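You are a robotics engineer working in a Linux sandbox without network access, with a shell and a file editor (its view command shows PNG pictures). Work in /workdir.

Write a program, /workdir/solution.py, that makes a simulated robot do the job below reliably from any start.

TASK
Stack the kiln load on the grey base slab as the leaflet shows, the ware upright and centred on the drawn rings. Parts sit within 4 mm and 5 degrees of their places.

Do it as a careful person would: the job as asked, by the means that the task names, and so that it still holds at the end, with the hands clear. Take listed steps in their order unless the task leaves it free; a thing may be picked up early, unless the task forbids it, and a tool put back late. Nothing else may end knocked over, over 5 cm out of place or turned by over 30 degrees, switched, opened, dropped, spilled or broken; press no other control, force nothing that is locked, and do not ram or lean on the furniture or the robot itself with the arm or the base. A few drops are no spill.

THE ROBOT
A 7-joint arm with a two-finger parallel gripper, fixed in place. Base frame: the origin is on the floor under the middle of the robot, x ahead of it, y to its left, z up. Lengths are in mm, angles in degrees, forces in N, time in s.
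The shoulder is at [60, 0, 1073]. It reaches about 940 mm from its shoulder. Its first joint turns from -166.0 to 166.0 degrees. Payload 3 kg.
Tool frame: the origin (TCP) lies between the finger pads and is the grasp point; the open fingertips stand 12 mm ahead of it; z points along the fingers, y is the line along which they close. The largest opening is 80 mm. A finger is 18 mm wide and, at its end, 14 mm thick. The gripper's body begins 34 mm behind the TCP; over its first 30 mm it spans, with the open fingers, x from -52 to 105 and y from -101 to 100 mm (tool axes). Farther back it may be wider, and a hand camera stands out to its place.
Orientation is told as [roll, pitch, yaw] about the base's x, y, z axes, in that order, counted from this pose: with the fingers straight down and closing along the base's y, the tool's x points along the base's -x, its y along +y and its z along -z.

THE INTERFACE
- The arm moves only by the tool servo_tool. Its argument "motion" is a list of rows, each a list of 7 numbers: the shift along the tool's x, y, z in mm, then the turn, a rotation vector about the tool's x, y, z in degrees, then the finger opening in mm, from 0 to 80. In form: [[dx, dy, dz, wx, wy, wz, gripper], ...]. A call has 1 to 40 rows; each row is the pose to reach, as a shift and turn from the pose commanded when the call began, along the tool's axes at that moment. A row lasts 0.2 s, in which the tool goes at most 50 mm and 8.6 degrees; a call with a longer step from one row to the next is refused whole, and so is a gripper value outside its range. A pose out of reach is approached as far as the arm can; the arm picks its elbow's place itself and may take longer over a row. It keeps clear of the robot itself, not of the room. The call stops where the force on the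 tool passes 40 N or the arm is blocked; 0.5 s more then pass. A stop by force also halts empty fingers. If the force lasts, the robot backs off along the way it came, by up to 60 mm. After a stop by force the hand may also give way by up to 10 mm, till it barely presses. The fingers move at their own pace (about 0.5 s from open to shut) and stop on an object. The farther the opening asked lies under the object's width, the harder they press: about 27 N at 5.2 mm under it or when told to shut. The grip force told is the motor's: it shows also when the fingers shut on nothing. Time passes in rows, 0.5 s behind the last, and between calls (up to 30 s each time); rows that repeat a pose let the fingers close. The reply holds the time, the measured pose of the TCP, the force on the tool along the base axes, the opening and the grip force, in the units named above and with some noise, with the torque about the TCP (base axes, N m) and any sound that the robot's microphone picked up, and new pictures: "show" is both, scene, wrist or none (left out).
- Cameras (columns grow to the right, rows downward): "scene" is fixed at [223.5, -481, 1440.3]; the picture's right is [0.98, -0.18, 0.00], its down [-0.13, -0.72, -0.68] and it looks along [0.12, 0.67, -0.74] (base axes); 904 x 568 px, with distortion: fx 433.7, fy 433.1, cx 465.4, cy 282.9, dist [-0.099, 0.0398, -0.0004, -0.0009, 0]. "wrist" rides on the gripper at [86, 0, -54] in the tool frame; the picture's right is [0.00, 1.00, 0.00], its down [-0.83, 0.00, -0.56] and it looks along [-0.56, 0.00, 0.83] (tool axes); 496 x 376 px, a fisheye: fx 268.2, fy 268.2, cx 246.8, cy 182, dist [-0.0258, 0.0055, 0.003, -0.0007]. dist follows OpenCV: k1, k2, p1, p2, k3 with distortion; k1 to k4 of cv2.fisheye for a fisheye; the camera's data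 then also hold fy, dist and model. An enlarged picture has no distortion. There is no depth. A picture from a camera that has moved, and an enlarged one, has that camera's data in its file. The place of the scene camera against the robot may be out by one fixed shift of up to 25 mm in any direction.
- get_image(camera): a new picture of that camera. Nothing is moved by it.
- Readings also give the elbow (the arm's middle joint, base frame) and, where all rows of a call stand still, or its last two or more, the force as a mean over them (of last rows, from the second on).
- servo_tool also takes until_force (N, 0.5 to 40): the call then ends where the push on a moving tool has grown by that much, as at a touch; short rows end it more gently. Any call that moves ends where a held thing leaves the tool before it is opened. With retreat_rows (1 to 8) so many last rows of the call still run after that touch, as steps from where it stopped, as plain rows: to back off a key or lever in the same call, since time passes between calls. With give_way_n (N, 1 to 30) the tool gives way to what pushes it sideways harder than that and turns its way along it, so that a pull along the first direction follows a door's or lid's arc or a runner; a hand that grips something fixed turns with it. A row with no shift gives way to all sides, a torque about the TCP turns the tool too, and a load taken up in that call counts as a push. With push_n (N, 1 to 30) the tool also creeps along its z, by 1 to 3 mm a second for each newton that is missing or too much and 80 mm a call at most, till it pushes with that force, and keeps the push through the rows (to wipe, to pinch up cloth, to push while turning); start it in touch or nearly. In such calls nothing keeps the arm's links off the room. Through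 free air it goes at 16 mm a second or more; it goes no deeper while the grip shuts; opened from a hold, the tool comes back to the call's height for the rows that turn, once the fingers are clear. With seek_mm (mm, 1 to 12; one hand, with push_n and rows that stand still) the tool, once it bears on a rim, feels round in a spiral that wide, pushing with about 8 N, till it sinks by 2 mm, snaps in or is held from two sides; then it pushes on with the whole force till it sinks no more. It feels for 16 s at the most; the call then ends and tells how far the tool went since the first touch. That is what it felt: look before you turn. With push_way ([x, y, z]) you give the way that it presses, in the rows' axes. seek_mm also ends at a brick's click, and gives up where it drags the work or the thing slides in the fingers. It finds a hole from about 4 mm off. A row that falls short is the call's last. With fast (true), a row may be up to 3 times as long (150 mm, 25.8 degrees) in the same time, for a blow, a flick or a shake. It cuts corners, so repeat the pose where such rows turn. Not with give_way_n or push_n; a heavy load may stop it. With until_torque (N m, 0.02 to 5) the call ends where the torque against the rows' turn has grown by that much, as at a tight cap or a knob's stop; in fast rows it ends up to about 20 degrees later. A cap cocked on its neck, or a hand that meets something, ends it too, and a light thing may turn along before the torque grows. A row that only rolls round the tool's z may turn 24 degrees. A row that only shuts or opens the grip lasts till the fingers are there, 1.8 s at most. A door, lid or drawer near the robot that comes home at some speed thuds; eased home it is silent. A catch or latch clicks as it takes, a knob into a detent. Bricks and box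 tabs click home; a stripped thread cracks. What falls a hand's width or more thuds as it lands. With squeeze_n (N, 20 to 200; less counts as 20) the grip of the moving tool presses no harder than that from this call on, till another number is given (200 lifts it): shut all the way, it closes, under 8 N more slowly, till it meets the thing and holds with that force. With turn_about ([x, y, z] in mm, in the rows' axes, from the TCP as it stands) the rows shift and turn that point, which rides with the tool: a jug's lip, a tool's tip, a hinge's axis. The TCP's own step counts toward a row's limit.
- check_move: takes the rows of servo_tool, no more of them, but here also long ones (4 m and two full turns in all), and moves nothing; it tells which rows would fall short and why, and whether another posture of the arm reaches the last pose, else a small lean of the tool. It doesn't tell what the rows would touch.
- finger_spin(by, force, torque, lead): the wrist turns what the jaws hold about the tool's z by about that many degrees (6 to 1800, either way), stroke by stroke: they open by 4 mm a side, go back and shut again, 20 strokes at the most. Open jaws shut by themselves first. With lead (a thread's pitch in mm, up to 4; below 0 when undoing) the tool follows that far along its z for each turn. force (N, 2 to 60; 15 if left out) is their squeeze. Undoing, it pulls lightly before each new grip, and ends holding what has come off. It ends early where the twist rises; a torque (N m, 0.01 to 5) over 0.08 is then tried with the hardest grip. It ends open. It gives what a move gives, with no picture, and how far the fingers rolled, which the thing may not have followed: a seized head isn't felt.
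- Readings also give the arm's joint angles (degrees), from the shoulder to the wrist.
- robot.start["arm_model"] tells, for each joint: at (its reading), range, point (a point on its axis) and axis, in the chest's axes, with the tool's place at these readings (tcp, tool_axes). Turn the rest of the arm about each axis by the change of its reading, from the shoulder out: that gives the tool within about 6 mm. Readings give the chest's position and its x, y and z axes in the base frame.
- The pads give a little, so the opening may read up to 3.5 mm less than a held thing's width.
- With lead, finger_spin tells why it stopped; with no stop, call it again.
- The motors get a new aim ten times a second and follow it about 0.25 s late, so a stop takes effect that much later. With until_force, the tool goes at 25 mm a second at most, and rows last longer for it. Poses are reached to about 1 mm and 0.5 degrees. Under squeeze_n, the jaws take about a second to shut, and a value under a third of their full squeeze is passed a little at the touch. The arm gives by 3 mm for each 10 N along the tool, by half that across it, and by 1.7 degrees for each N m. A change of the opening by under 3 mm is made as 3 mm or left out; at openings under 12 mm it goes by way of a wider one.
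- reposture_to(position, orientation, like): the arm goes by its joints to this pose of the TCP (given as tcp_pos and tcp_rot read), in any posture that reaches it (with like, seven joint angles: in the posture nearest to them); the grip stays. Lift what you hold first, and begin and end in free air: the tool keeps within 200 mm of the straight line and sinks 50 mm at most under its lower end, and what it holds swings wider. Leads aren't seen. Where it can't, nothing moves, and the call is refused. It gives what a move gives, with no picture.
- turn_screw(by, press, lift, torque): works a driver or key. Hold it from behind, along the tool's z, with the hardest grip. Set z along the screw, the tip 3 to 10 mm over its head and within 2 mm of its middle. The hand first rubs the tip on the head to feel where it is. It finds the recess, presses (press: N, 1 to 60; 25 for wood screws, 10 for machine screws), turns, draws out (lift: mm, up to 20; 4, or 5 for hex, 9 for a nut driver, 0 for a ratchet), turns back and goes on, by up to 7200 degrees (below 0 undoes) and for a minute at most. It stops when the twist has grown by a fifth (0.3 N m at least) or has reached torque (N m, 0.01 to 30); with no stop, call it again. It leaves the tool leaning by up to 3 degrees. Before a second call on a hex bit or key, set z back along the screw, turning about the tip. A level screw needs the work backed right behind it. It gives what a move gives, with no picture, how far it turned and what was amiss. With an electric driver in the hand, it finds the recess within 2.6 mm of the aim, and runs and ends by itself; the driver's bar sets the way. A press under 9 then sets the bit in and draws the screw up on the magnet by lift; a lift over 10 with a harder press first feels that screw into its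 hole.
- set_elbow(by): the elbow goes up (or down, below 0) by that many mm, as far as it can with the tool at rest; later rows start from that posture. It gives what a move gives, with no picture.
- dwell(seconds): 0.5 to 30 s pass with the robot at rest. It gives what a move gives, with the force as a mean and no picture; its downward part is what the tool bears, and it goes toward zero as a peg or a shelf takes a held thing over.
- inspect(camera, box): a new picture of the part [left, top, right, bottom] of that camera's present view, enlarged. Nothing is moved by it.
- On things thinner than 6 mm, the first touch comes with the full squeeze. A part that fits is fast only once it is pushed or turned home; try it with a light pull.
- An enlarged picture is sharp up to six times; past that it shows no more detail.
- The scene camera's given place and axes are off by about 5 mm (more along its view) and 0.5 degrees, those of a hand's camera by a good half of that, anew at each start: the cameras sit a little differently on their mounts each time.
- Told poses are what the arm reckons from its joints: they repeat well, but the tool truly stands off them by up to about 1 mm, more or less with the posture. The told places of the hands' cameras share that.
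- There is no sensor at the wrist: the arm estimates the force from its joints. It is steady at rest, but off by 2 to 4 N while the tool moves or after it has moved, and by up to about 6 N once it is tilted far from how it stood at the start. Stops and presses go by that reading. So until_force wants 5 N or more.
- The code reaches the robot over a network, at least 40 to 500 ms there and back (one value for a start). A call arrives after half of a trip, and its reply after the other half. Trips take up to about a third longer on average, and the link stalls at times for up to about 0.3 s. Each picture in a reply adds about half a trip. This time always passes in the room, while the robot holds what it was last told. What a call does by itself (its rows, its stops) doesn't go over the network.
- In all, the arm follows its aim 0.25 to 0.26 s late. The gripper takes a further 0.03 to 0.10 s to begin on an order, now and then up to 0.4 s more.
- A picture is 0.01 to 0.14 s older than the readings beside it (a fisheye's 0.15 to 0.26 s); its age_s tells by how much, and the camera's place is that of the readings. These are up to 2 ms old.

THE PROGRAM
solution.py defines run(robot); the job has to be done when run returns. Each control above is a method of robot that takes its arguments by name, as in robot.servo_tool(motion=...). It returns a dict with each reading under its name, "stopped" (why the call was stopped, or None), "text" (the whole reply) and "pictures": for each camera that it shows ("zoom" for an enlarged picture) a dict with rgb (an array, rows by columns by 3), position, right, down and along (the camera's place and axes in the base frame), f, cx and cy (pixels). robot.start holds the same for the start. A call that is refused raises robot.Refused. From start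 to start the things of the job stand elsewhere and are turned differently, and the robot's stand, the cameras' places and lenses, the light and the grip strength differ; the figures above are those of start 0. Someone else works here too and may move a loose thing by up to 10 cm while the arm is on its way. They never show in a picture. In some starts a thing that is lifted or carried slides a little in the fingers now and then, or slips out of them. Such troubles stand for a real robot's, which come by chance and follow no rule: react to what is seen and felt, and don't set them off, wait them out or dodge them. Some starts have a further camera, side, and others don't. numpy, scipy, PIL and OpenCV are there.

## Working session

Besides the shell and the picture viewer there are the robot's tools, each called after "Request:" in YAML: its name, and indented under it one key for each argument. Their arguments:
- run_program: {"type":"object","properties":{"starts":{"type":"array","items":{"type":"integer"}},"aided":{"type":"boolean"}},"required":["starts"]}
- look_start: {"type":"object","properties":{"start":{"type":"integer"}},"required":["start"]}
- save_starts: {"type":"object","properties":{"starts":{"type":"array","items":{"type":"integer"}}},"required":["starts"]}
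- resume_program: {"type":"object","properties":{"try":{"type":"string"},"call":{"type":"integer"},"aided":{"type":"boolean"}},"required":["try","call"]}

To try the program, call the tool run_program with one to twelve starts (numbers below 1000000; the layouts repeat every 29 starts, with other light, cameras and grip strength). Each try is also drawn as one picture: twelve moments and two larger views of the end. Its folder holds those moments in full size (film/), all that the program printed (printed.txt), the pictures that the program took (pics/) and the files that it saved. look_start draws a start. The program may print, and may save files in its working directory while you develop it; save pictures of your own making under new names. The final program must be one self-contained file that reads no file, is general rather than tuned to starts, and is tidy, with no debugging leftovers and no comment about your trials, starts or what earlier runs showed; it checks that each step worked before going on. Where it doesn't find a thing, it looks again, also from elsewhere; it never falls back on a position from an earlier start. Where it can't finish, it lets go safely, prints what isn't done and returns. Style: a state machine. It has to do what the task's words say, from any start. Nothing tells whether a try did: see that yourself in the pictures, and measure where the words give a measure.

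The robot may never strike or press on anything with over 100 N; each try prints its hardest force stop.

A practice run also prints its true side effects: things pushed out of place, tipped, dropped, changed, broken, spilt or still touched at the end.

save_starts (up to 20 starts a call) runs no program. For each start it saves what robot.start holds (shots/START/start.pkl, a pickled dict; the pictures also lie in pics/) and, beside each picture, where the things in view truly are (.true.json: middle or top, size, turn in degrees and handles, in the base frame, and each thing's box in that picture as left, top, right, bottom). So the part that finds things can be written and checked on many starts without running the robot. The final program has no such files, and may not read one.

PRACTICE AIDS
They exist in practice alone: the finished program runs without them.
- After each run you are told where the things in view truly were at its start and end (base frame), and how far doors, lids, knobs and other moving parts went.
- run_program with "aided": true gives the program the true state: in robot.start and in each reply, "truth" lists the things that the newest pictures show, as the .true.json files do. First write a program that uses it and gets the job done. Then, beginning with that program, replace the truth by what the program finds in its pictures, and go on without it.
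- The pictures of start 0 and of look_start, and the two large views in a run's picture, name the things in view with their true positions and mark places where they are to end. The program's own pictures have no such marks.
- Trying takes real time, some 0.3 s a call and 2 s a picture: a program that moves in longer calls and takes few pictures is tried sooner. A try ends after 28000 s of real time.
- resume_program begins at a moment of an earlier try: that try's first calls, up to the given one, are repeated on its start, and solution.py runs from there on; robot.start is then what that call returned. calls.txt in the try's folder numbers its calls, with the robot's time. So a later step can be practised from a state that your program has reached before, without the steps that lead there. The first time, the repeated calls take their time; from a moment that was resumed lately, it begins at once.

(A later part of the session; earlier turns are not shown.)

```bash
cd /workdir && cat src/h_job.py
```

```text
# ---------------------------------------------------------------- the job

MOST_SETBACKS, MOST_CHOICES = 40, 70
ABOVE_SEAT = 34
# Pressing on a shelf can tip it or topple its props, so parts are let go this far above their seats.
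LET_GO = 1.3
SWEEPS = ((-55, 350, 0), (30, 300, 40), (-150, 300, -40), (-40, 300, 120))


class Loader:
    """A state machine: each state is a method that returns the next one."""

    def __init__(self, robot):
        self.arm = Arm(robot)
        self.faults = Trouble, robot.Refused, ValueError, LookupError, ArithmeticError
        self.room = self.load = self.planner = self.step = self.move = self.view = None
        self.holding = self.reviewed = self.searched = False
        self.suspected = []  # places at which to look for missing things
        self.setbacks = self.choices = 0

    def run(self):
        state = self.find_slab
        while state:
            try:
                state = state()
            except self.faults as trouble:
                print(f"{state.__name__}: {trouble}")
                self.setbacks += 1
                state = self.recover if self.setbacks < MOST_SETBACKS else self.give_up

    # ---- states: getting to know the bench

    def find_slab(self):
        arm = self.arm
        near = sorted((15, 40, 65), key=lambda side: abs(side - bearing(arm.pose[:3, 3])))
        for radius, side in itertools.product((460, 400), (*near, -10)):
            tool = shift(*SHOULDER) @ turn(z=side) @ shift(radius, 0, 20) @ FINGERS_DOWN
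            arm.go([tool])
            view = arm.close_view(spot(tool @ CAMERA_MOUNT, UP * 430), 230)
            for shape, pose in find_plates(view, np.arange(700, 831, 10)):
                if shape is SLAB:
                    self.room = Room(pose)
                    return self.measure_slab
        print("The base slab is not to be seen.")
        return self.give_up

    def measure_slab(self):
        """Find the slab's pose, the camera's mount and the colour of the light."""
        room, arm = self.room, self.arm
        views = [self.look_at(room.slab[:3, 3], distance, 125, yaw, lean)
                 for yaw, lean, distance in ((-60, 10, 260), (60, 20, 240), (150, 20, 240), (0, 0, 270))]
        result = calibrate(views, room.slab)
        if result is None:
            raise Trouble("the slab does not show clearly")
        room.slab, arm.mount = result
        top = apply(room.slab, grid(np.arange(-90, 91, 15), np.arange(-70, 71, 14), [0]))
        arm.grey = np.median(np.vstack([sample(view.colours, view.project(top[view.sees(top)]))
                                        for view in views]), 0)[1:]
        self.load = Load(room)
        self.planner = Planner(self.load, arm.can_reach)
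        return self.search

    def search(self):
        """Look for whatever is missing: where it is suspected, and all along the bench."""
        room = self.room
        room.all_seen = False
        self.look_closer()
        for y, distance, yaw in SWEEPS:
            if self.load.missing():
                way = 1 if spot(inv(room.slab), self.arm.pose[:3, 3])[0] < 0 else -1
                views = [self.look_at(spot(room.slab, [x, y, 0]), distance, 0.56 * distance, yaw)
                         for x in np.linspace(-380, 340, 5)[::way]]
                self.suspected += self.take_stock(views, CERTAIN)
                self.look_closer()
        room.all_seen = self.searched = True
        self.planner.look_ahead()
        return self.choose

    # ---- states: one part after the other

    def choose(self):
        """Take the first step that is not done, and a thing and a move for it."""
        step = self.step = self.load.next_step()
        self.move = None
        if self.arm.heard_fall or not self.reviewed and (step is None or step.shape is SHELF or self.load.part(step)):
            return self.review
        if step is None:
            return self.finish
        self.unwind()
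        self.move = self.planner.next_move(step)
        self.choices += 1
        if self.move and self.choices < MOST_CHOICES:
            return self.approach
        if self.load.missing() and not self.searched:
            return self.search
        print(f"There is no way to bring the {step.name} to its place.")
        return self.give_up

    def review(self):
        """Measure all that is open to view on the stack."""
        load = self.load
        self.arm.heard_fall = False
        closed = [load.part(step) for step in load.closed_steps()]
        things = [thing for thing in load.stacked() if thing not in closed]
        if things:
            middle = spot(self.room.slab, UP * 15 + UP * min(thing.pose[2, 3] - self.room.slab[2, 3] for thing in things))
            self.expect([self.look_at(middle, 270, 125, yaw, 15) for yaw in (-50, 50)], things)
        self.reviewed = True
        return self.choose

    def approach(self):
        arm, move = self.arm, self.move
        planned = move.pick
        arm.opening = move.opening
        self.travel(backed_off(planned, HOVER))
        arm.raise_elbow()
        self.view = arm.wide_view()
        self.expect([self.view], [move.thing])
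        distance, degrees = difference(planned, move.pick)
        if distance > 4 or degrees > 6 or self.load.next_step() is not self.step:
            return self.choose
        return self.grip

    def grip(self):
        arm, move, thing = self.arm, self.move, self.move.thing
        arm.go([backed_off(move.pick, 38)], 2 * SLOW)
        arm.go([move.pick], until_force=TOUCH)
        self.expect([arm.wide_view()], [thing], [self.view])
        arm.settle(move.pick)
        self.holding = True
        arm.set_fingers(0, squeeze_n=SOFT_GRIP)
        if not thing.shape.fragile:
            arm.set_fingers(0, squeeze_n=FULL_GRIP)
        error = inv(arm.pose) @ move.pick
        move.grip = shift(error[0, 3], 0, error[2, 3]) @ turn(y=turn_vector(error)[1]) @ move.grip
        self.check_hold()
        arm.go([within_reach(shift(z=25) @ arm.pose)], SLOW)
        return self.carry

    def carry(self):
        """Bring the thing over its goal, and see how it sits in the fingers."""
        arm, move = self.arm, self.move
        self.check_hold()
        if not replan_place(self.room, move, arm.pose):
            return self.park
        self.travel(backed_off(move.place, ABOVE_SEAT))
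        arm.go([backed_off(move.place, move.thing.shape.lead_in + 6)], until_force=TOUCH)
        self.check_hold()
        seen = self.held_pose()
        distance, degrees = difference(seen, move.grip, move.thing.shape)
        if distance > 1.3 or degrees > 3:
            move.grip = seen
        if distance > 3.2 or degrees > 5:
            raise Trouble(f"the {move.thing.shape.name} has slid in the fingers")
        return self.set_down

    def set_down(self):
        arm, move, thing = self.arm, self.move, self.move.thing
        arm.settle(backed_off(move.place, thing.shape.lead_in))
        touched = arm.ease_to(backed_off(move.place, LET_GO))
        self.check_hold()
        height = arm.pose[2, 3] - move.place[2, 3]
        if touched and height > 5:
            move.goal = shift(*turn(z=120 * move.mishaps)[:3, 0] * 1.5) @ move.goal
            raise Trouble(f"the {thing.shape.name} stops {height:.0f} mm above its seat")
        thing.pose = move.goal
        self.release()
        return self.check

    def check(self):
        """See where the thing has come to stand."""
        if self.load.part(self.step) is self.move.thing:
            self.step.tries += 1
        else:
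            self.move.thing.detours += 1
        self.expect([self.arm.wide_view()], [self.move.thing])
        return self.choose

    # ---- states: trouble and the end

    def recover(self):
        arm, move = self.arm, self.move
        if self.load is None:
            return self.find_slab
        if self.holding and self.grip_is_sound():
            move.mishaps += 1
            arm.go([within_reach(shift(z=20) @ arm.pose)], SLOW)
            return self.carry if move.mishaps < 4 else self.park if move.mishaps < 7 else self.put_down
        if self.holding:
            self.forget(move.thing, arm.pose[:3, 3], move.thing.middle)
            self.release()
        elif move:
            self.planner.failed_picks.append(move.pick)
            if arm.reply["stopped"]:
                self.planner.failed_picks.append(move.pick)
                self.suspected.append(move.thing.middle)
            if difference(arm.pose, move.pick)[0] < HOVER / 2:
                arm.back_off(HOVER)
        self.move = None
        return self.search

    def park(self):
        """Find a free place on the board for a thing that has to be gripped anew."""
        move = self.move
        move.mishaps = max(move.mishaps, 4)
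        for places in (standing_at, lying_at) if move.thing.shape is not SHELF else (standing_at,):
            for point in parking_spots(self.room, move.thing):
                for move.goal in places(self.room, move.thing.shape, point):
                    if is_free(self.room, move.thing, move.goal) and replan_place(self.room, move, self.arm.pose):
                        return self.carry
        return self.put_down

    def put_down(self):
        """Lay the thing on the board just as it hangs."""
        arm, thing = self.arm, self.move.thing
        place = parking_spots(self.room, thing)[0]
        with contextlib.suppress(Trouble):
            self.travel(shift(*place + UP * 120 - arm.pose[:3, 3]) @ arm.pose)
        self.let_down()
        self.forget(thing, arm.pose[:3, 3])
        return self.search

    def give_up(self):
        with contextlib.suppress(*self.faults):
            if self.holding:
                self.let_down()
        return self.finish

    def finish(self):
        with contextlib.suppress(*self.faults):
            if self.load:
                self.travel(self.room.viewpoint(spot(self.room.slab, [0, -40, 147]), 300, self.arm.opening))
        undone = [step for step in self.load.steps if not self.load.done(step)] if self.load else leaflet()
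        print("Not done: " + ", ".join(step.name for step in undone) if undone else "The kiln load is stacked.")

    # ---- what is where

    def forget(self, thing, *places):
        if thing in self.room.things:
            self.room.things.remove(thing)
        self.suspected += places
        self.searched = False

    def look_closer(self):
        for _ in range(10):
            if not self.suspected:
                break
            place = np.array([*self.suspected[0][:2], self.room.slab[2, 3]])
            views = [self.look_at(place, 290, 150, yaw) for yaw in (-45, 45)]
            self.take_stock(views, CONFIRMED)
            self.suspected = [other for other in self.suspected
                              if self.load.missing() and norm(other[:2] - place[:2]) > 50]

    def take_stock(self, views, bar):
        """Drop the things that the views no longer show, and add those that they do.

        Gives the places of the finds that stay under the bar."""
        room, load = self.room, self.load
        self.confirm(views, load.loose())
        for view in views:
            if (SHELF, "grey") in load.missing():
                for shape, pose in find_plates(view, room.slab[2, 3] + np.array([5, -3, -11, 61, 147])):
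                    if shape is SHELF and all(norm(thing.middle - pose[:3, 3]) > 50
                                              for thing in room.things if thing.shape is SHELF):
                        room.things.append(Thing(SHELF, "grey", settled(SHELF, refine(SHELF, pose, views), room.floors(), 3)))
        cells = apply(room.slab, grid(np.arange(-600, 421, 6), np.arange(-260, 141, 6), [0]))
        for thorough in (False, True):
            wanted = [kind for kind in load.missing() if kind[0] is not SHELF]
            finds = list(find_loose(views, wanted, cells, room.floors(), room.screens(), thorough))
            sure = [thing for score, thing in finds if score > (bar if thorough else CERTAIN)]
            for thing in sure:
                thing.pose = settled(thing.shape, thing.pose, room.floors())
            room.things += sure
        return [thing.middle for _, thing in finds if thing not in sure]

    def confirm(self, views, measured, earlier_views=(), needed=()):
        """Check the known things against the views, and measure some of them anew. Gives those that are gone."""
        room, gone = self.room, []
        closed = [self.load.part(step) for step in self.load.closed_steps()]
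        for thing in list(room.things):
            screens, core = room.screens((thing,)), apply(thing.pose, thing.shape.core)
            clear = [view for view in views if view.shows(core, screens, 0.35 if thing in needed else 0.9)]
            if clear and thing not in closed:
                score, pose = measure(thing, clear, earlier_views, screens, room.floors((thing,)))
                if score < (LIKELY if thing in needed else ABSENT):
                    self.forget(thing, thing.middle)
                    gone.append(thing)
                elif thing in needed or thing in measured and score > CERTAIN:
                    thing.pose = pose
        return gone

    def expect(self, views, things, earlier_views=()):
        gone = self.confirm(views, (), earlier_views, things)
        if gone:
            raise Trouble(f"a {gone[0].shape.name} is not where it was")

    def held_pose(self):
        """The held thing's pose in the frame of the tool, by a new picture."""
        thing, grip, view = self.move.thing, self.move.grip, self.arm.wide_view()
        screens = self.room.screens((thing,))
        if not view.shows(apply(view.tool @ grip, thing.shape.core), screens, 0.25):
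            return grip
        score, pose = measure_held(thing, grip, view, screens)
        if score < FAINT:
            raise Trouble(f"the {thing.shape.name} does not show in the fingers")
        return pose

    # ---- moving

    def travel(self, tool):
        arm, move = self.arm, self.move
        load = (move.thing, move.grip) if self.holding else ()
        arm.go(self.room.route(arm.pose, tool, max(arm.gap, arm.opening), *load))

    def unwind(self):
        """Bring the arm back to its usual posture if its elbow has swung round."""
        arm = self.arm
        if abs(arm.reply["joint angles"][2]) > 80:
            side = np.clip(bearing(arm.pose[:3, 3]), -30, 90)
            self.travel(shift(*SHOULDER) @ turn(z=side) @ shift(440, 0, 60) @ FINGERS_DOWN)
            with contextlib.suppress(arm.robot.Refused):
                arm.reposture(like=[side, -20, 0, 130, 0, 70, 0])

    def look_at(self, place, distance, margin, yaw, lean=10):
        self.arm.opening = 80
        self.travel(self.room.viewpoint(place, distance, 80, yaw, lean))
        self.arm.raise_elbow()
        return self.arm.close_view(place, margin)

    def grip_is_sound(self):
        return self.move.width * 0.45 < self.arm.gap < self.move.width + 6 and self.arm.reply["finger_force"] > 5

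    def check_hold(self):
        if not self.grip_is_sound():
            raise Trouble(f"the {self.move.thing.shape.name} is not in the fingers")

    def let_down(self):
        self.arm.follow([shift(z=-350) @ self.arm.pose], 3, until_force=TOUCH)
        self.release()

    def release(self):
        self.holding = self.reviewed = self.searched = False
        if self.grip_is_sound():
            self.arm.set_fingers(max(self.arm.gap + 3.1, self.move.width + 2))  # the jaws hem it in while it drops
        self.arm.set_fingers(self.move.opening - 4)
        self.arm.back_off(HOVER)


def run(robot):
    Loader(robot).run()
```

```bash
cd /workdir && cat src/g_planning.py src/f_room.py
```

```text
# ---------------------------------------------------------------- choosing grips

HOVER = 70
DEAR, DEAREST, REGRIP_COST = 9, 25, 3
LEANS = (0, 8, 15, 22, 30, 38, 45, 53, 60, 68, 75, 90, 100, 110, 120, 135, 150)


@dataclass
class Move:
    """How a thing is to be taken to a goal."""
    thing: Thing
    goal: np.ndarray
    grip: np.ndarray  # the thing's pose in the frame of the tool
    width: float
    cost: float
    mishaps: int = 0

    @property
    def opening(self):
        return self.width + self.thing.shape.finger_room

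    @property
    def pick(self):
        return self.thing.pose @ inv(self.grip)

    @property
    def place(self):
        return self.goal @ inv(self.grip)


def posture_cost(tools):
    slope = angle(tools[..., :3, 2], -UP)
    return np.maximum(strain(tools), strain(backed_off(tools, HOVER))) + np.where(slope < 95, slope / 30, np.inf)


def access_cost(room, thing, tools, opening):
    """For each tool pose, the cost of coming down to it with an open hand; infinite where it cannot."""
    cost = posture_cost(tools)
    gaps = np.full(len(tools), 14.0)
    for distance in (0, 12, 25, 45, HOVER):
        open_ = np.isfinite(cost) & (gaps > 3)
        if open_.any():
            gap = room.hand_clearance(backed_off(tools[open_], distance), opening, (thing,), floor_factor=4)
            gaps[open_] = np.minimum(gaps[open_], gap)
    return cost + np.where(gaps > 3, (14 - gaps) ** 2 / 16, np.inf)


def twist_between(a, b):
    return np.abs(posture(a)[3] - posture(b)[3])


@functools.cache
def grip_families(shape):
    """Sets of grips that differ only in their azimuth: their costs, widths, and tool poses in the part's frame."""
    families = []
    for (rank, (touch, depth, width)), lean, side in itertools.product(enumerate(shape.holds), LEANS, (1, -1)):
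        tools = np.array([shift(*touch) @ turn(z=a) @ turn(y=side * lean) @ FINGERS_DOWN @ shift(z=-depth)
                          for a in shape.azimuths])
        skin = apply(inv(tools[0]), shape.skin)
        if (lean or side > 0) and min(block.distance(skin).min() for block in HAND_BODY + HAND_REST) > 2:
            eye = spot(tools[0] @ CAMERA_MOUNT, np.zeros(3))
            poor_view = np.clip((angle(eye - touch, UP) - 68) / 10, 0, 2) * (1 if shape.fragile else 2 * shape.has_front)
            cost = lean / 40 + rank / 2 + norm(touch[:2]) / 15 + (4 if width < 20 else 0) + poor_view
            families.append((cost, width, tools))
    return [np.array(column) for column in zip(*families)]


def direct_moves(room, thing, goal):
    """Moves whose grip serves both to pick the thing up and to set it down at the goal, the cheapest first."""
    costs, widths, families = grip_families(thing.shape)
    least = costs + sum(posture_cost(pose @ families).min(1) for pose in (thing.pose, goal))
    ready = []
    for k in np.argsort(least)[:(least < DEAREST).sum()]:
        while ready and ready[0].cost <= least[k]:
            yield ready.pop(0)
        cost, width, tools = costs[k], widths[k], families[k]
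        picks, places, opening = thing.pose @ tools, goal @ tools, width + thing.shape.finger_room
        pick_cost = cost + access_cost(room, thing, picks, opening)
        if pick_cost.min() < DEAREST:
            totals = pick_cost[:, None] + access_cost(room, thing, places, opening - 4)
            totals += twist_between(picks[:, None], places) / 120
            if thing.shape.has_front:
                totals[~np.eye(len(tools), dtype=bool)] = np.inf
            for pick in np.argsort(totals.min(1))[:12:3]:
                place = totals[pick].argmin()
                ready.append(Move(thing, places[place] @ inv(tools[pick]), inv(tools[pick]), width, totals[pick, place]))
            ready = sorted((move for move in ready if move.cost < DEAREST), key=lambda move: move.cost)
    yield from ready


def replan_place(room, move, tool):
    """Turn the goal about its axis to suit a grip that has changed. Tells whether the hand fits there."""
    spins = (0,) if move.thing.shape.has_front else range(0, 360, 5)
    goals = move.goal @ np.array([turn(z=spin) for spin in spins])
    places = goals @ inv(move.grip)
    cost = access_cost(room, move.thing, places, move.opening - 4) + twist_between(tool, places) / 120
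    cost[1:] += 1
    if np.isfinite(cost.min()):
        move.goal = goals[cost.argmin()]
    return np.isfinite(cost.min())


def parking_spots(room, thing, away_from=SHOULDER):
    """A few free spots on the board, well apart, the roomiest and handiest first."""
    spots = apply(room.slab, grid(np.arange(-380, 381, 20), np.arange(-165, -104, 20), [BOARD_TOP]))
    others = np.vstack([apply(room.slab, SLAB.skin)]
                       + [apply(each.pose, each.shape.skin) for each in room.things if each is not thing])
    space = np.minimum(norm(spots[:, None, :2] - others[:, :2], axis=2).min(1), norm(spots - away_from, axis=1) / 2.5)
    merit = (np.minimum(space, 60) * 3 + np.minimum(space, 110) - norm(spots - thing.middle, axis=1) / 25
             - np.abs(norm(spots[:, :2] - SHOULDER[:2], axis=1) - 500) / 6)
    chosen = []
    for each in spots[np.argsort(-merit)]:
        if len(chosen) < 5 and all(norm(each - other) > 55 for other in chosen):
            chosen.append(each)
    return chosen


def standing_at(room, shape, point):
    return [shift(*point - UP * shape.skin[:, 2].min()) @ turn(z=heading(room.slab) + a)
            for a in ((0, 90, 180, 270) if shape.has_front else (0,))]


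def lying_at(room, shape, point):
    poses = [turn(z=heading(room.slab) + a) @ turn(y=sorted({*shape.resting_tilts, 90})[1]) @ shift(*-shape.middle)
             for a in (90, -90, 45, 135, 0, 180, -45, -135)]
    return [shift(*point - UP * apply(pose, shape.skin)[:, 2].min()) @ pose for pose in poses]


def is_free(room, thing, pose):
    hull = apply(pose, thing.shape.skin)
    others = [block for other in room.things if other is not thing for block in other.blocks]
    return min(block.distance(hull).min() for block in others + [SLAB.blocks[0].at(room.slab)]) > 8


def onward_cost(room, thing, start, goals):
    """The cost of taking the thing to one of the goals, supposing that it is at the start."""
    true_pose, thing.pose = thing.pose, start
    costs = [move.cost for goal in goals for move in itertools.islice(direct_moves(room, thing, goal), 1)]
    thing.pose = true_pose
    return min(costs, default=np.inf)


def detours(room, thing, goal, later):
    """Moves to places from which the thing can go on to its goal, in the later room; the cheapest first.

    A fallen thing may have to be laid down the right way round before it can be stood up."""
    moves = []
    for point in parking_spots(room, thing):
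        standing = standing_at(room, thing.shape, point)
        for place in standing + (lying_at(room, thing.shape, point) if tilt(thing.pose) > 60 else []):
            if max(difference(place, thing.pose, thing.shape)) < 20 or not is_free(room, thing, place):
                continue
            there = list(itertools.islice(direct_moves(room, thing, place), 3))
            if there:
                onward = onward_cost(later, thing, place, [goal])
                if tilt(place) > 60:
                    onward = min(onward, onward_cost(room, thing, place, standing) + 2 * REGRIP_COST)
                for move in there:
                    move.cost += onward + REGRIP_COST * (1 + thing.detours)
                moves += [move for move in there if np.isfinite(move.cost)]
        if any(move.cost < DEAR + REGRIP_COST for move in moves):
            break
    return sorted(moves, key=lambda move: move.cost)


# ---------------------------------------------------------------- progress

PLACED, TOLERATED = (2.8, 3.5), (3.9, 4.9)


class Load:
    """The leaflet's steps, held against what is in the room."""

    def __init__(self, room):
        self.room, self.steps = room, leaflet()

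    def place(self, step):
        return self.room.slab @ step.place

    def part(self, step):
        """The thing that is at the step's place, however well it sits there."""
        return next((thing for thing in self.room.things
                     if thing.kind == step.kind and difference(thing.pose, self.place(step))[0] < 22), None)

    def stacked(self):
        return list(filter(None, map(self.part, self.steps)))

    def loose(self, kind=None):
        stacked = self.stacked()
        return [thing for thing in self.room.things if thing not in stacked and kind in (None, thing.kind)]

    def missing(self):
        """The kinds of parts whose whereabouts are not known."""
        kinds = Counter(step.kind for step in self.steps) - Counter(thing.kind for thing in self.room.things)
        return list(kinds.elements())

    def closed_steps(self):
        """The steps whose parts lie under a shelf or carry another part."""
        begun = [step for step in self.steps if self.part(step)]
        top = max((self.steps.index(step) for step in begun if step.shape is SHELF), default=0)
        top += top > 0 and begun[-1].shape is not SHELF
        return self.steps[:top] + [under for step in begun for under in step.rests_on if self.part(under)]

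    def next_step(self):
        closed = self.closed_steps()
        return next((step for step in self.steps
                     if step not in closed and not self.done(step, PLACED if step.tries < 3 else TOLERATED)), None)

    def goal(self, step, slack=0.6):
        """The step's place, moved along with the parts that carry it but for some slack."""
        offsets = [self.part(under).pose[:2, 3] - self.place(under)[:2, 3] for under in step.rests_on
                   if self.part(under)]
        offset = np.mean(offsets or [np.zeros(2)], 0)
        return shift(*unit(offset) * max(norm(offset) - slack, 0)) @ self.place(step)

    def done(self, step, limits=TOLERATED):
        thing = self.part(step)
        return bool(thing) and all(np.less(difference(thing.pose, target, step.shape), limits).all()
                                   for target in (self.place(step), self.goal(step, 0)))

    def room_before(self, step, thing):
        """The room as it will be when this thing is wanted for this step."""
        turn_of = self.steps.index(step)
        to_come = {each.kind for each in self.steps[turn_of:]} - {step.kind}
        return Room(self.room.slab, [Thing(*each.kind, self.place(each)) for each in self.steps[:turn_of]]
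                    + [other for other in self.loose() if other is thing or other.kind in to_come], True)


class Planner:
    """Chooses the next move."""

    def __init__(self, load, can_reach):
        self.load, self.room, self.can_reach = load, load.room, can_reach
        self.cornered = []  # (step, thing, cost) for things that the stack will make hard to get at
        self.failed_picks = []

    def look_ahead(self):
        load, self.cornered = self.load, []
        for thing in load.loose():
            step = [step for step in load.steps if step.kind == thing.kind][-1]
            if thing.shape is not SHELF and norm(thing.middle - self.room.slab[:3, 3]) < 300:
                cost = onward_cost(load.room_before(step, thing), thing, thing.pose, [load.place(step)])
                if cost > DEAR:
                    self.cornered.append((step, thing, cost))

    def next_move(self, step):
        return self.early_move() or self.step_move(step) or self.clearing_move(step)

    def still_cornered(self):
        return [entry for entry in self.cornered if entry[1] in self.load.loose() and not entry[1].detours]

    def early_move(self):
        """A move that takes a cornered thing to a better place while that is still easy."""
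        for step, thing, cost in self.still_cornered():
            later = self.load.room_before(step, thing)
            move = self.first_possible(detours(self.room, thing, self.load.place(step), later))
            if move and move.cost < min(cost, 1.5 * DEAR) + REGRIP_COST:
                return move
        return None

    def step_move(self, step):
        """A move toward the step's place: of the thing that is there, else rather of one that hems in another."""
        goal, things = self.load.goal(step), self.load.loose(step.kind)
        on_stack = [thing for thing in things if norm(thing.middle[:2] - goal[:2, 3]) < 45]
        things = list(filter(None, [self.load.part(step)])) or on_stack or things
        hemming = [thing for thing in things if any(other is not thing and thing.blocks[0].distance(other.middle) < 50
                                                    for _, other, _ in self.still_cornered())]
        return self.cheapest_move(hemming, goal) or self.cheapest_move(things, goal)

    def cheapest_move(self, things, goal):
        """The cheapest way to bring one of the things to the goal, if need be with a change of grip."""
        room = self.room
        moves = [self.first_possible(heapq.merge(*(direct_moves(room, thing, goal) for thing in things),
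                                                 key=lambda move: move.cost))]
        if moves[0] is None or moves[0].cost > DEAR:
            moves += [self.first_possible(detours(room, thing, goal, room)) for thing in things]
        return min(filter(None, moves), key=lambda move: move.cost, default=None)

    def clearing_move(self, step):
        """A move that takes away a loose thing that bars the step."""
        room, goal = self.room, self.load.goal(step)
        for thing, other in itertools.product(self.load.loose(step.kind), self.load.loose()):
            near = min(norm(other.middle - place) for place in (thing.middle, goal[:3, 3])) < 170
            if near and other is not thing and other.shape is not SHELF:
                cleared = Room(room.slab, [each for each in room.things if each is not other], True)
                if any(direct_moves(cleared, thing, goal)) or detours(cleared, thing, goal, cleared):
                    move = self.first_possible(move for point in parking_spots(room, other, thing.middle)
                                               for place in standing_at(room, other.shape, point)
                                               for move in direct_moves(room, other, place))
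                    if move:
                        return move
        return None

    def first_possible(self, moves):
        for move in moves:
            failures = sum(np.less(difference(move.pick, pick), (8, 25)).all() for pick in self.failed_picks)
            ends = [backed_off(move.pick, HOVER), move.pick, backed_off(move.place, HOVER), move.place]
            if failures < 2 and self.can_reach(ends):
                return move
        return None


# ---------------------------------------------------------------- clearance

# All in the frame of the slab, which is fixed to the board.
BOARD_TOP, BENCH_TOP = -22.0, -34.0
BOARD = Block([-420, -210, BENCH_TOP], [420, 120, BOARD_TOP])
BENCH = Block([-1000, -260, BENCH_TOP - 40], [420, 500, BENCH_TOP])
BATTENS = [Block([x - 6, -40, BOARD_TOP], [x + 6, 100, -6]) for x in (-372, -258, 258, 372)]
LEAFLET_ZONE = Block([-340, 0, 0], [300, 200, 350], shift(0, 125, BENCH_TOP) @ turn(x=-19))
CABINET_ZONE = Block([-900, -1200, -300], [-130, -510, 220])
UNSEEN_ZONE = Block([-560, -270, BENCH_TOP], [450, 130, BOARD_TOP + 100])
PEG_TOPS = np.vstack([circle(x, y, 10, 6, 6)[0] for x, y in PEGS.values()])
AMPLE, FAR = 22.0, 30.0
RAMP = 2  # rise over run


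class Room:
    """The bench and the things on it."""

    def __init__(self, slab, things=(), all_seen=False):
        self.slab, self.things, self.all_seen = slab, list(things), all_seen

    def floors(self, without=()):
        """The surfaces that things can stand on."""
        return ([block.at(self.slab) for block in (BOARD, BENCH, *SLAB.blocks)]
                + [thing.blocks[0] for thing in self.things if thing.shape is SHELF and thing not in without])

    def ware(self, without=()):
        return [thing for thing in self.things if thing.shape is not SHELF and thing not in without]

    def screens(self, without=()):
        """The blocks that can hide something from the camera."""
        return ([block for thing in self.ware(without) for block in thing.blocks]
                + [Block(1 - floor.half, floor.half - 1, floor.pose) for floor in self.floors(without)])

    def clearance(self, bodies, without, floor_factor=1):
        """How near bodies, given as (poses, blocks, skin), come to an obstacle at each of their poses.

        A gap to a floor counts floor_factor times."""
        zones = (LEAFLET_ZONE, CABINET_ZONE) if self.all_seen else (LEAFLET_ZONE, CABINET_ZONE, UNSEEN_ZONE)
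        walls = [(floor, floor_factor) for floor in self.floors(without) + [bar.at(self.slab) for bar in BATTENS]]
        walls += [(zone.at(self.slab), 1) for zone in zones]
        points = np.vstack([apply(self.slab, PEG_TOPS)]
                           + [apply(thing.pose, thing.shape.skin) for thing in self.ware(without)])
        gaps = np.full(len(bodies[0][0]), FAR)
        for (poses, blocks, skin), first in itertools.product(bodies, range(0, len(gaps), 40)):
            batch, gap = poses[first:first + 40], gaps[first:first + 40]
            moved = apply(batch, skin)
            lowest, low, high = moved[..., 2].min(0), moved.min((0, 1)) - FAR, moved.max((0, 1)) + FAR
            for wall, factor in walls:
                close = lowest < wall.top + FAR / factor
                if close.any() and wall.distance((low + high) / 2) < norm(high - low) / 2:
                    np.minimum(gap, wall.distance(moved[:, close]).min(1) * factor, out=gap)
            near = apply(inv(batch), points[((points > low) & (points < high)).all(1)])
            for block in blocks if near.size else ():
                np.minimum(gap, block.distance(near).min(1), out=gap)
        return gaps

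    def hand_clearance(self, tools, opening, without=(), floor_factor=1):
        bodies = (tools, *hand(round(opening))), (wrist_frames(tools), WRIST, WRIST_SKIN)
        return self.clearance(bodies, without, floor_factor)

    def load_clearance(self, tools, thing, grip):
        return self.clearance([(tools @ grip, thing.shape.blocks, thing.shape.skin)], (thing,))

    def route(self, start, end, opening, thing=None, grip=None):
        """A way between two tool poses that keeps well clear. A held thing is carried no higher than need be."""
        def gaps(tools):
            gap = self.hand_clearance(tools, opening, (thing,))
            return np.minimum(gap, self.load_clearance(tools, thing, grip)) if thing else gap

        ends = np.array([start, end])
        needed = gaps(ends) - 2
        tools = np.array([start, *straight(start, end, 16, 4.2)])
        blocked = np.arange(1, len(tools) - 1)
        while len(blocked):
            if tools[:, 2, 3].max() > ends[:, 2, 3].max() + 400:
                raise Trouble("there is no clear way")
            tools[blocked] = [within_reach(tool) for tool in tools[blocked]]
            travel = norm(tools[blocked, None, :3, 3] - ends[:, :3, 3], axis=2)
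            blocked = blocked[gaps(tools[blocked]) < np.minimum((needed + 0.5 * travel).min(1), AMPLE)]
            tools[blocked, 2, 3] += 10
        heights = np.minimum(np.maximum.accumulate(tools[:, 2, 3]), np.maximum.accumulate(tools[::-1, 2, 3])[::-1])
        apart = norm(tools[:, None, :2, 3] - tools[:, :2, 3], axis=2)
        tools[:, 2, 3] = (heights - (RAMP if thing else 0) * np.maximum(apart - 20, 0)).max(1)
        poses = [within_reach(tool) for tool in (*tools[:-1:2], tools[-1])]
        return [pose for pose in poses if min(max(difference(pose, each)) for each in ends) > 1] + [end]

    def viewpoint(self, target, distance, opening, yaw=0.0, lean=10.0):
        """The free tool pose nearest to the wish that has the target in the middle of the picture."""
        options = grid(np.arange(-180, 180, 15), np.arange(-10, 41, 10), distance + np.array([0, 40, 80, 160]))
        tools = np.array([shift(*target) @ turn(z=heading(self.slab) + 90 + a) @ turn(y=b) @ FINGERS_DOWN
                          @ shift(*-spot(CAMERA_MOUNT, UP * far)) for a, b, far in options])
        cost = (strain(tools) + np.abs(wrap(options[:, 0] - yaw)) / 20 + np.abs(options[:, 1] - lean) / 12
                + (options[:, 2] - distance) / 40)
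        for tool in tools[np.argsort(cost)[:np.isfinite(cost).sum()]]:
            if self.hand_clearance(tool[None], opening)[0] > AMPLE:
                return tool
        raise Trouble("there is no place to look from")
```

```bash
cd /workdir && cat src/e_arm.py src/d_finding.py; cat dev/trace.py dev/sum.py
```

```text
# ---------------------------------------------------------------- the arm

SHOULDER = np.array([60.0, 0.0, 1073.0])
UPPER_ARM, FOREARM, WRIST_OFFSET, HAND_LENGTH = 326.6, 392.8, 88.0, 207.0
LONGEST_STRETCH = 716.0
FINGERS_DOWN = turn(y=180)
SOFT_GRIP, FULL_GRIP, TOUCH = 20, 200, 7
SLOW = 10


class Trouble(Exception):
    """A step did not go as planned."""


def wrist_of(tools):
    """With the arm in one plane: the wrist as seen from the shoulder, and the way from it to the hand's axis."""
    z = tools[..., :3, 2]
    hub = tools[..., :3, 3] - HAND_LENGTH * z - SHOULDER
    offset = unit(hub - (hub * z).sum(-1, keepdims=True) * z)
    return hub - WRIST_OFFSET * offset, offset


def posture(tools):
    """The wrist's distance from the shoulder, the roll of the arm's plane from the vertical,
    the bend of the wrist and the twist of the last joint."""
    x, y, z = (tools[..., :3, k] for k in range(3))
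    wrist, offset = wrist_of(tools)
    stretch = norm(wrist, axis=-1)
    droop = np.arccos(np.clip((stretch ** 2 + FOREARM ** 2 - UPPER_ARM ** 2) / (2 * stretch * FOREARM), -1, 1))
    bend = np.degrees(np.arctan2((wrist * offset).sum(-1), (wrist * z).sum(-1)) - droop) - 12.1
    twist = np.degrees(np.arctan2((offset * y).sum(-1), -(offset * x).sum(-1)))
    return stretch, angle(np.cross(offset, z), np.cross(UP, wrist + WRIST_OFFSET * offset)), bend, wrap(twist + 45) - 45


def wrist_frames(tools):
    """The poses of the wrist, with y along the forearm and z along the sixth joint."""
    (wrist, offset), bend = wrist_of(tools), np.radians(posture(tools)[2])[:, None]
    forearm, axis = np.cos(bend) * tools[:, :3, 2] + np.sin(bend) * offset, np.cross(offset, tools[:, :3, 2])
    frames = tools.copy()
    frames[:, :3] = np.stack([np.cross(forearm, axis), forearm, axis, SHOULDER + wrist], -1)
    return frames


def strain(tools):
    """A cost of awkward postures, infinite for poses out of reach."""
    stretch, roll, bend, twist = posture(tools)
    cost = (np.maximum(stretch - 690, 0) / 8 + np.maximum(-bend, 0) / 12 + np.maximum(roll - 20, 0) / 15
            + np.maximum(np.abs(twist + 45) - 125, 0) / 15)
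    possible = (stretch < LONGEST_STRETCH) & (stretch > 215) & (np.abs(twist + 45) < 155) & (roll < 100) & (bend > -27)
    return np.where(possible, cost, np.inf)


def bearing(point):
    return np.degrees(np.arctan2(point[1] - SHOULDER[1], point[0] - SHOULDER[0]))


def straight(start, end, step=45.0, turn_step=8.0):
    """Poses along a straight line after its start; the hand turns the way that its last joint allows."""
    leans, twists = [], []
    for pose in (start, end):
        leans.append(swing(-UP, pose[:3, 2]))
        neutral = bearing(pose[:3, 3]) - posture(pose)[3]
        twists.append(neutral + wrap(heading(turn(*-leans[-1]) @ pose @ FINGERS_DOWN) - neutral))
    way, lean, twist = end[:3, 3] - start[:3, 3], leans[1] - leans[0], twists[1] - twists[0]
    count = int(max(norm(way) / step, (np.hypot(norm(lean), twist) * 1.05) / turn_step)) + 1
    return [shift(*(start[:3, 3] + share * way)) @ turn(*(leans[0] + share * lean))
            @ turn(z=twists[0] + share * twist) @ FINGERS_DOWN for share in np.arange(1, count + 1) / count]


def within_reach(pose):
    """The pose, drawn toward the shoulder as far as the arm needs."""
    for _ in range(3):
        excess = posture(pose)[0] - LONGEST_STRETCH
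        if excess > 0:
            pose = shift(*unit((SHOULDER - pose[:3, 3]) * [1, 1, 0]) * (excess + 0.2)) @ pose
    return pose


def backed_off(tools, distance):
    """The tools, raised as steeply as an open hand can leave what stands between its fingers."""
    closing = tools[..., :3, 1]
    moved = tools.copy()
    moved[..., :3, 3] += distance * unit(UP - closing * closing[..., 2:])
    return moved


class Arm:
    """The robot's controls in terms of poses in the base frame."""

    def __init__(self, robot):
        self.robot = robot
        self.lens = robot.start["pictures"]["wrist"]
        self.mount, self.grey = CAMERA_MOUNT, np.zeros(2)
        self.opening = 80.0
        self.heard_fall = False
        self.note(robot.start)

    def note(self, reply):
        self.reply = reply
        self.gap = reply["finger_gap"]
        self.heard_fall |= "thud" in reply["text"]
        self.pose = shift(*reply["tcp_pos"])
        self.pose[:3, :3] = Rotation.from_euler("xyz", reply["tcp_rot"], degrees=True).as_matrix()
        self.pose = self.pose @ FINGERS_DOWN

    def path(self, poses, step, turn_step=8.4):
        return [pose for a, b in zip([self.pose] + poses, poses) for pose in straight(a, b, step, turn_step)]

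    def rows(self, poses):
        steps = inv(self.pose) @ np.array(poses)
        return np.c_[steps[:, :3, 3], turn_vector(steps), np.full(len(steps), self.opening)].tolist()

    def follow(self, poses, step=49, **options):
        """Go through the poses. Tells why the arm stopped short, or None."""
        while poses:
            poses = self.path(poses, step)
            turned = np.maximum.accumulate(norm(turn_vector(inv(self.pose) @ np.array(poses[:40])), axis=1))
            count = int((turned < 170).sum())
            self.note(self.robot.servo_tool(motion=self.rows(poses[:count]), **options))
            if self.reply["stopped"] or difference(self.pose, poses[count - 1])[0] > 12:
                return self.reply["stopped"] or "out of reach"
            poses = poses[count:]
        return None

    def go(self, poses, step=49, **options):
        """Go through the poses and come to rest at the last."""
        why = self.follow(poses + poses[-1:], step, **options)
        if why:
            raise Trouble(f"the arm stopped short ({why})")

    def settle(self, pose):
        """Go to a pose close by, and take out most of the error that is left."""
        for _ in range(3):
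            error, size = inv(self.pose) @ pose, max(difference(self.pose, pose))
            if size > 0.7:
                share = 1 if size > 2 else 0.65
                self.go([self.pose @ shift(*share * error[:3, 3]) @ turn(*share * turn_vector(error))], SLOW)

    def back_off(self, distance):
        self.go([within_reach(backed_off(self.pose, distance))], SLOW)

    def ease_to(self, pose):
        """Go to the pose, ever more slowly, but stop at a touch. Tells whether there was one."""
        left = [difference(self.pose, pose)[0]]
        while left[-1] > 0:
            left.append(left[-1] - np.clip(left[-1] / 4, 1, 4))
        way = unit(self.pose[:3, 3] - pose[:3, 3])
        return bool(self.follow([shift(*way * max(each, 0)) @ pose for each in left[1:]] + [pose], until_force=TOUCH))

    def set_fingers(self, opening, **options):
        self.opening = float(np.clip(opening, 0, 80))
        self.follow([self.pose] * 2, **options)

    def can_reach(self, poses):
        return "every row is in reach" in self.robot.check_move(motion=self.rows(self.path(poses, 200, 40)))["text"]

    def raise_elbow(self):
        """Undo the sideways drift of the elbow; the tool stays where it is."""
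        if 35 < abs(self.reply["joint angles"][2]) < 90:
            self.note(self.robot.set_elbow(by=200))

    def reposture(self, like):
        self.note(self.robot.reposture_to(position=self.reply["tcp_pos"], orientation=self.reply["tcp_rot"],
                                          like=[float(joint) for joint in like]))

    def view(self, picture):
        return View(picture, self.pose, self.gap, self.mount, self.grey)

    def wide_view(self):
        return self.view(self.robot.get_image(camera="wrist")["pictures"]["wrist"])

    def close_view(self, points, margin):
        """An enlarged picture round the points."""
        camera = self.pose @ self.mount
        size = np.array(self.lens["rgb"].shape[1::-1])
        pixels = project(self.lens, camera, np.atleast_2d(points))
        low, high = pixels.min(0), pixels.max(0)
        half = (high - low).max() / 2 + margin * self.lens["f"] / norm(np.atleast_2d(points).mean(0) - camera[:3, 3])
        half = np.clip(half, 42, size[1] / 2 - 1)
        middle = np.clip((low + high) / 2, half, size - half)
        box = [round(value) for value in (*(middle - half), *(middle + half))]
        return self.view(self.robot.inspect(camera="wrist", box=box)["pictures"]["zoom"])


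# ---------------------------------------------------------------- finding loose parts

UPRIGHT = [np.eye(4)]
LEANING = [turn(z=toward) @ turn(y=lean) for lean in (22, 42) for toward in range(0, 360, 45)]
FALLEN = [turn(z=toward) @ turn(y=90) for toward in range(0, 360, 15)] + [turn(y=180)]
TILE = 24
CERTAIN, CONFIRMED, LIKELY, FAINT, ABSENT = 1.62, 1.45, 1.28, 0.9, 0.6


def floor_height(floors, points):
    """The height of the highest floor under each point."""
    heights = np.full(points.shape[:-1], min(floor.top for floor in floors))
    for floor in floors:
        local = np.abs((points[..., :2] - floor.pose[:2, 3]) @ floor.pose[:2, :2])
        over = (local[..., 0] < floor.half[0]) & (local[..., 1] < floor.half[1])
        heights = np.where(over, np.maximum(heights, floor.top), heights)
    return heights


def cone_contrast(poses, views, screens):
    """For poses of the cone pack, how clearly the pink cone is redder than the blue one; 1 at best."""
    contrasts = [np.zeros(len(poses))]
    for view in views:
        if view.sees(apply(poses[0], CONE_PACK.cones[1]), screens).all():
            pink, blue = (sample(view.colours, view.project(apply(poses, cone))).mean(1) for cone in CONE_PACK.cones[::2])
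            contrasts.append(np.clip((pink - blue) @ [0, 2.5, 1.5], -1, 1))
    return np.sum(contrasts, 0) / max(len(contrasts) - 1, 1)


def match(shape, paint, pose, views, screens=()):
    """How well contour and paint agree with the pictures; 2 at best."""
    painted = paint_match(shape, paint, pose, views, screens)[0]
    if shape is CONE_PACK:
        painted = 0.5 * painted + 0.6 * cone_contrast(pose[None], views, screens)[0]
    return edge_match(shape, pose, views, screens)[0] + painted


def face_front(pose, views, screens=()):
    """The cone pack's pose, turned about its axis so that the cones stand as pictured."""
    poses = pose @ np.array([turn(z=a) for a in range(0, 360, 6)])
    contrast = cone_contrast(poses, views, screens)
    likeliest = np.argsort(-contrast)[:12]
    return poses[max(likeliest, key=lambda k: contrast[k] / 3 + edge_match(CONE_PACK, poses[k], views, screens)[0])]


def painted_tiles(views, paints, cells, screens):
    """For each paint, the middles of the tiles in which the views agree that it shows."""
    seen = np.array([view.sees(cells, screens) for view in views])
    pixels = [view.project(cells) for view in views]
    for paint in paints:
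        shown = np.array([sample(cv2.blur(view.paints[paint], (7, 7)), each) for view, each in zip(views, pixels)])
        hits = cells[(shown * seen).sum(0) > 0.65 * np.maximum(seen.sum(0), 1)]
        yield paint, np.unique(np.round(hits[:, :2] / TILE), axis=0) * TILE


def best_in_tile(shape, paint, tile, attitude, views, floors):
    """The score and the pose of the part's likeliest resting place within a tile."""
    pose = shift(*tile) @ attitude @ shift(*-(shape.middle if tilt(attitude) > 60 else UP * 8))
    hull = apply(pose, shape.skin[::2])
    for step in (8, 2):
        offsets = grid(*[np.arange(-TILE / 2, TILE / 2 + 1, step)] * 2, [0])
        offsets[:, 2] = (floor_height(floors, hull + offsets[:, None]) - hull[:, 2]).max(1)
        base, offsets = shift(*offsets.mean(0)) @ pose, offsets - offsets.mean(0)
        scores = paint_match(shape, paint, base, views, (), offsets)
        if scores.max() < 0.6:
            return 0, pose
    scores += edge_match(shape.plain, base, views, (), offsets)
    return scores.max(), shift(*offsets[scores.argmax()]) @ base


def floor_gap(shape, pose, floors):
    hull = apply(pose, shape.skin)
    return (hull[:, 2] - floor_height(floors, hull)).min()


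def doubt(shape, pose, floors):
    """How unlikely a pose is: parts mostly stand upright, and they neither float nor sink in."""
    return tilt(pose) / 900 + max(abs(floor_gap(shape, pose, floors)) - 3, 0) / 30


def has_room(shape, pose, blocks):
    core = apply(pose, shape.core)
    return all((block.distance(core) < -1).mean() < 0.15 for block in blocks)


def resting_tilt(shape, pose):
    return min(shape.resting_tilts, key=lambda rest: abs(rest - tilt(pose)))


def settled(shape, pose, floors, within=9):
    """A pose close to one of rest, made just that, and set on the floor if it is just at it."""
    rest, axis = np.radians(resting_tilt(shape, pose)), pose[:3, 2]
    way = swing(axis, UP * np.cos(rest) + unit(axis * [1, 1, 0]) * np.sin(rest))
    if norm(way) > within:
        return pose
    pose = nudged(pose, np.r_[0, 0, 0, way], spot(pose, shape.middle))
    gap = floor_gap(shape, pose, floors)
    return shift(z=-gap) @ pose if abs(gap) < 2.5 else pose


def measure(thing, views, earlier_views, screens, floors):
    """A known thing's pose by new views, and how well they show it there."""
    shape, fits = thing.shape, []
    at_rest = abs(tilt(thing.pose) - resting_tilt(shape, thing.pose)) < 0.1
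    likely = LEVEL if at_rest else SHAKY if len(views) + len(earlier_views) > 1 else STEADY
    for reaches, spread, handicap in (((3, 2, 1.2, 0.8), likely, 0), ((6, 4, 2.5, 1.2, 0.8), SHAKY, 0.12)):
        pose = refine(shape, thing.pose, [*views, *earlier_views], reaches, spread, screens=screens)
        fits.append((match(shape, thing.colour, pose, views, screens) - handicap, settled(shape, pose, floors, 3.5)))
    return max(fits, key=lambda fit: fit[0])


def measure_held(thing, grip, view, screens):
    """A held thing's pose in the frame of the tool, and how well the view shows it there.

    Between the pads it can sink, and swivel about the line along which they close."""
    closing = view.tool[:3, 1]
    down = unit(closing * closing[2] - UP)
    frame = shift(*spot(view.tool, UP * 5))
    frame[:3, :3] = np.c_[np.cross(closing, down), closing, down]
    fits = []
    for sunk, swivel in ((0, 0), (4, 0), (9, 0), (15, 0), *itertools.product((3,), (-42, -26, -14, -6, 6, 14, 26, 42))):
        guess = nudged(view.tool @ grip, np.r_[down * sunk, closing * swivel], frame[:3, 3])
        for reaches in ((1.2, 0.8), (4, 2.5, 1.5, 0.8)):
            pose = refine(thing.shape, guess, [view], reaches, IN_FINGERS, frame, screens)
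            distance, degrees = difference(view.tool @ grip, pose, thing.shape)
            score = match(thing.shape, thing.colour, pose, [view], screens) - min((distance + degrees) / 100, 0.2)
            fits.append((score, inv(view.tool) @ pose))
    return max(fits, key=lambda fit: fit[0])


def find_loose(views, wanted, cells, floors, screens, thorough):
    """Things of the wanted (shape, paint) kinds near the cells, as (score, thing), the likeliest first.

    Only a thorough search takes in fallen things."""
    guesses = []
    cells = cells * [1, 1, 0] + UP * (floor_height(floors, cells) + 9)[:, None]
    for paint, tiles in painted_tiles(views, {paint for _, paint in wanted}, cells, screens):
        for tile in tiles:
            ground = np.array([*tile, floor_height(floors, tile)])
            watching = [view for view in views if view.sees(ground + UP * [[0], [30]]).any()]
            at_edge = np.ptp(floor_height(floors, circle(*ground, TILE, 8)[0])) > 0
            attitudes = UPRIGHT + LEANING * bool(thorough or at_edge) + FALLEN * thorough
            for shape, attitude in itertools.product({kind for kind, colour in wanted if colour == paint}, attitudes):
                score, pose = best_in_tile(shape, paint, tile, attitude, watching, floors)
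                if score > 1 and has_room(shape, pose, screens):
                    guesses.append((score - tilt(pose) / 900, shape, paint, pose))
    tried, fits = [], []
    for _, shape, paint, pose in sorted(guesses, key=lambda guess: -guess[0]):
        middle = spot(pose, shape.middle)
        if sum(kind is shape and norm(other - middle) < 30 for kind, other in tried) < 5:
            tried.append((shape, middle))
            pose = refine(shape.plain, pose, views, (5, 3, 2, 1.2), screens=screens)
            if shape is CONE_PACK:
                pose = face_front(pose, views, screens)
            pose = refine(shape, pose, views, (2, 1.2, 0.8), screens=screens)
            fits.append((match(shape, paint, pose, views, screens) - doubt(shape, pose, floors),
                         Thing(shape, paint, pose)))
    wanted, taken = list(wanted), list(screens)
    for score, thing in sorted(fits, key=lambda fit: -fit[0]):
        if score > LIKELY and thing.kind in wanted and has_room(thing.shape, thing.pose, taken):
            wanted.remove(thing.kind)
            taken += thing.blocks
            yield score, thing


# ================= DEV ONLY
import pickle,time,os
np.set_printoptions(suppress=True,precision=1,linewidth=200)
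LOG=[]; TXT=[]; JOB=[None]; T0=time.time(); C0=time.process_time()
def say(*a): TXT.append(' '.join(str(x) for x in a))
def rel(p):
    s=JOB[0].room.slab if JOB[0] and JOB[0].room else np.eye(4); q=inv(s)@p
    return f"{q[:3,3].round(1)} t{tilt(q):.1f} h{heading(q):.0f}"
_view=Arm.view
def view(self,picture):
    v=_view(self,picture); pic=dict(picture); pic['rgb']=cv2.imencode('.jpg',picture['rgb'],[1,96])[1]; j=JOB[0]
    LOG.append(dict(tag=STATE[0],pic=pic,tool=self.pose,gap=self.gap,mount=self.mount,grey=self.grey,slab=j.room.slab if j.room else None,
        things=[(t.shape.name,t.colour,t.pose) for t in j.room.things] if j.room else [],holding=j.holding,
        move=(j.room.things.index(j.move.thing) if j.move.thing in j.room.things else -1,j.move.grip,j.move.goal) if j.move else None))
    say('   view',len(LOG)-1); LASTV[0]=v; return v
Arm.view=view; STATE=['']; LASTV=[None]
_note=Arm.note; NCALL=[0]
def note(self,reply):
    _note(self,reply); NCALL[0]+=1
    if JOB[0]: say('   t%.1f'%reply['t'],rel(self.pose@FINGERS_DOWN),'gap',reply['finger_gap'],'gf',reply['finger_force'],'F',reply['wrist_force'],'q',np.round(reply['joint angles']).astype(int).tolist(),(reply["stopped"] or "")[:75].replace("the force on the tool ","").replace("stopped in ",""),[l for l in reply['text'].split('\n') if 'sound' in l or 'reach' in l or 'heard' in l])
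Arm.note=note
_measure=measure
def measure(thing,views,earlier,screens,floors):
    sc,p=_measure(thing,views,earlier,screens,floors)
    if VERB[0]: d=difference(thing.pose,p,thing.shape); VERB[0].append(f"{thing.shape.name[:5]}{thing.colour[0]}={sc:.2f}({d[0]:.1f}/{d[1]:.0f})")
    return sc,p
VERB=[None]
def wrapstate(name):
    f=getattr(Loader,name)
    def g(self):
        JOB[0]=self; STATE[0]=name; say(name.upper(),self.step.name if self.step else '',f'[{time.time()-T0:.0f}s cpu {time.process_time()-C0:.0f}]')
        try: r=f(self)
        except Exception as e: say('   !!',repr(e)); raise
        if name=='choose' and self.move and self.step:
            m=self.move; say('   plan',m.thing.shape.name,rel(m.thing.pose),'->',rel(m.goal),f'cost {m.cost:.1f} w{m.width} lean {angle(inv(m.grip)[:3,2],-UP):.0f}')
        if name=='search': say('   missing',[(s.name,c) for s,c in self.load.missing()],'cornered',[(s.name,rel(t.pose)) for s,t,_ in self.planner.cornered]); [say('     ',t.shape.name,t.colour,rel(t.pose)) for t in self.room.things]
        if name=='measure_slab': d=inv(CAMERA_MOUNT)@self.arm.mount; say('   slab',self.room.slab[:3,3],round(heading(self.room.slab),2),'mount',d[:3,3],turn_vector(d))
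        if name=='check': t=self.move.thing; say('   placed',self.step.name,(inv(self.move.goal)@t.pose)[:3,3],'%.1f/%.1f'%difference(t.pose,self.load.place(self.step),t.shape))
        return r
    g.__name__=name; setattr(Loader,name,g)
for n in 'find_slab measure_slab search review choose approach grip carry set_down check recover park put_down give_up finish'.split():
    if hasattr(Loader,n): wrapstate(n)
_confirm=Loader.confirm
def confirm(self,*a,**k):
    VERB[0]=['   seen']
    r=_confirm(self,*a,**k); say(*VERB[0]); VERB[0]=None
    if r: say('   LOST',[(t.shape.name,t.colour,rel(t.pose)) for t in r])
    return r
Loader.confirm=confirm
_fl=find_loose
def find_loose(views,wanted,cells,floors,screens,thorough):
    r=list(_fl(views,wanted,cells,floors,screens,thorough))
    if wanted: say('   found',thorough,[f"{t.shape.name[:5]}{t.colour[0]}={sc:.2f}"+(rel(t.pose) if sc<CERTAIN else '') for sc,t in r])
    return r
_held=Loader.held_pose
def held_pose(self):
    p=_held(self); m=self.move; g=p
    v=LASTV[0]; sc=match(m.thing.shape,m.thing.colour,v.tool@p,[v],self.room.screens((m.thing,)))
    say('   inhand','later',f'{sc:.2f}','shift',g[:3,3]-m.grip[:3,3],'swing',swing(m.grip[:3,2],g[:3,2]),'spin',turn_vector(g@inv(m.grip))[2].round(1)); return p
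Loader.held_pose=held_pose
def can_reach(self,poses):
    t=self.robot.check_move(motion=self.rows(self.path(poses, 200, 40)))["text"]; r="every row is in reach" in t
    if not r: say('   cannot reach',t[:260].replace('\n',' | '))
    return r
Arm.can_reach=can_reach
_run=run
def run(robot):
    try: _run(robot)
    finally:
        say(f'END {time.time()-T0:.0f}s cpu {time.process_time()-C0:.0f}')
        j=JOB[0]
        for s in j.load.steps if j.load else ():
            if j.load.part(s): say('  ',s.name,s.tries,(inv(j.load.place(s))@j.load.part(s).pose)[:3,3])
        open('trace.txt','w').write('\n'.join(TXT)+'\n'); pickle.dump(LOG,open('log.pkl','wb'))
import sys,re,glob,numpy as np
for d in sys.argv[1:]:
    L=open(d+'/trace.txt').read().split('\n'); print('==',d,[l for l in L if l.startswith('END')])
    step=''; placed=[]; cr=0; low=[]; first=[]
    for n,l in enumerate(L,1):
        m=re.match(r'([A-Z_]+) (.*?) ?\[',l)
        if m: state,step=m.group(1),m.group(2)
        if 'cannot reach' in l:
            cr+=1
            if cr==1: print(n,l[:200])
        if l.startswith('   placed'):
            e=float(l.split()[-1].split('/')[0]); placed.append(e)
            if e>2: print(n,l)
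        if '!!' in l or 'LOST' in l or 'heard' in l or 'passed its limit' in l or 'changed by' in l or 'blocked' in l or 'left the' in l: print(n,state,step,re.sub(r' q \[.*?\]','',l)[:190])
        if l.startswith('   plan'):
            c=float(re.search(r'cost ([\d.]+)',l).group(1))
            if c>6 or ' t0.0 ' not in l.split('->')[0]: print(n,l[:150])
        if 'inhand' in l:
            v=[float(x) for x in re.findall(r'-?\d+\.\d*',l)]
            if 'later' in l and (np.linalg.norm(v[1:4])>2 or np.linalg.norm(v[4:7])>4) or 'first' in l and (np.linalg.norm(v[1:4])>3 or np.linalg.norm(v[4:7])>5) or v[0]<1.35: print(n,step,l)
        if l.startswith('   seen'):
            low+=[f'{n}:{x}' for x in l.split()[1:] if '=' in x and float(x.split('=')[1].split('(')[0])<1.4]
        if l.startswith('   found') and '] t' in l: print(n,l[:14],[x for x in l.split("', '") if '] t' in x])
        if l.startswith('   missing') and l.count('[]')<2: print(n,l[:300])
    print('placed',len(placed),'max',max(placed,default=0),'mean %.1f'%np.mean(placed or [0]),'cannot',cr,'low',low[:12])
```

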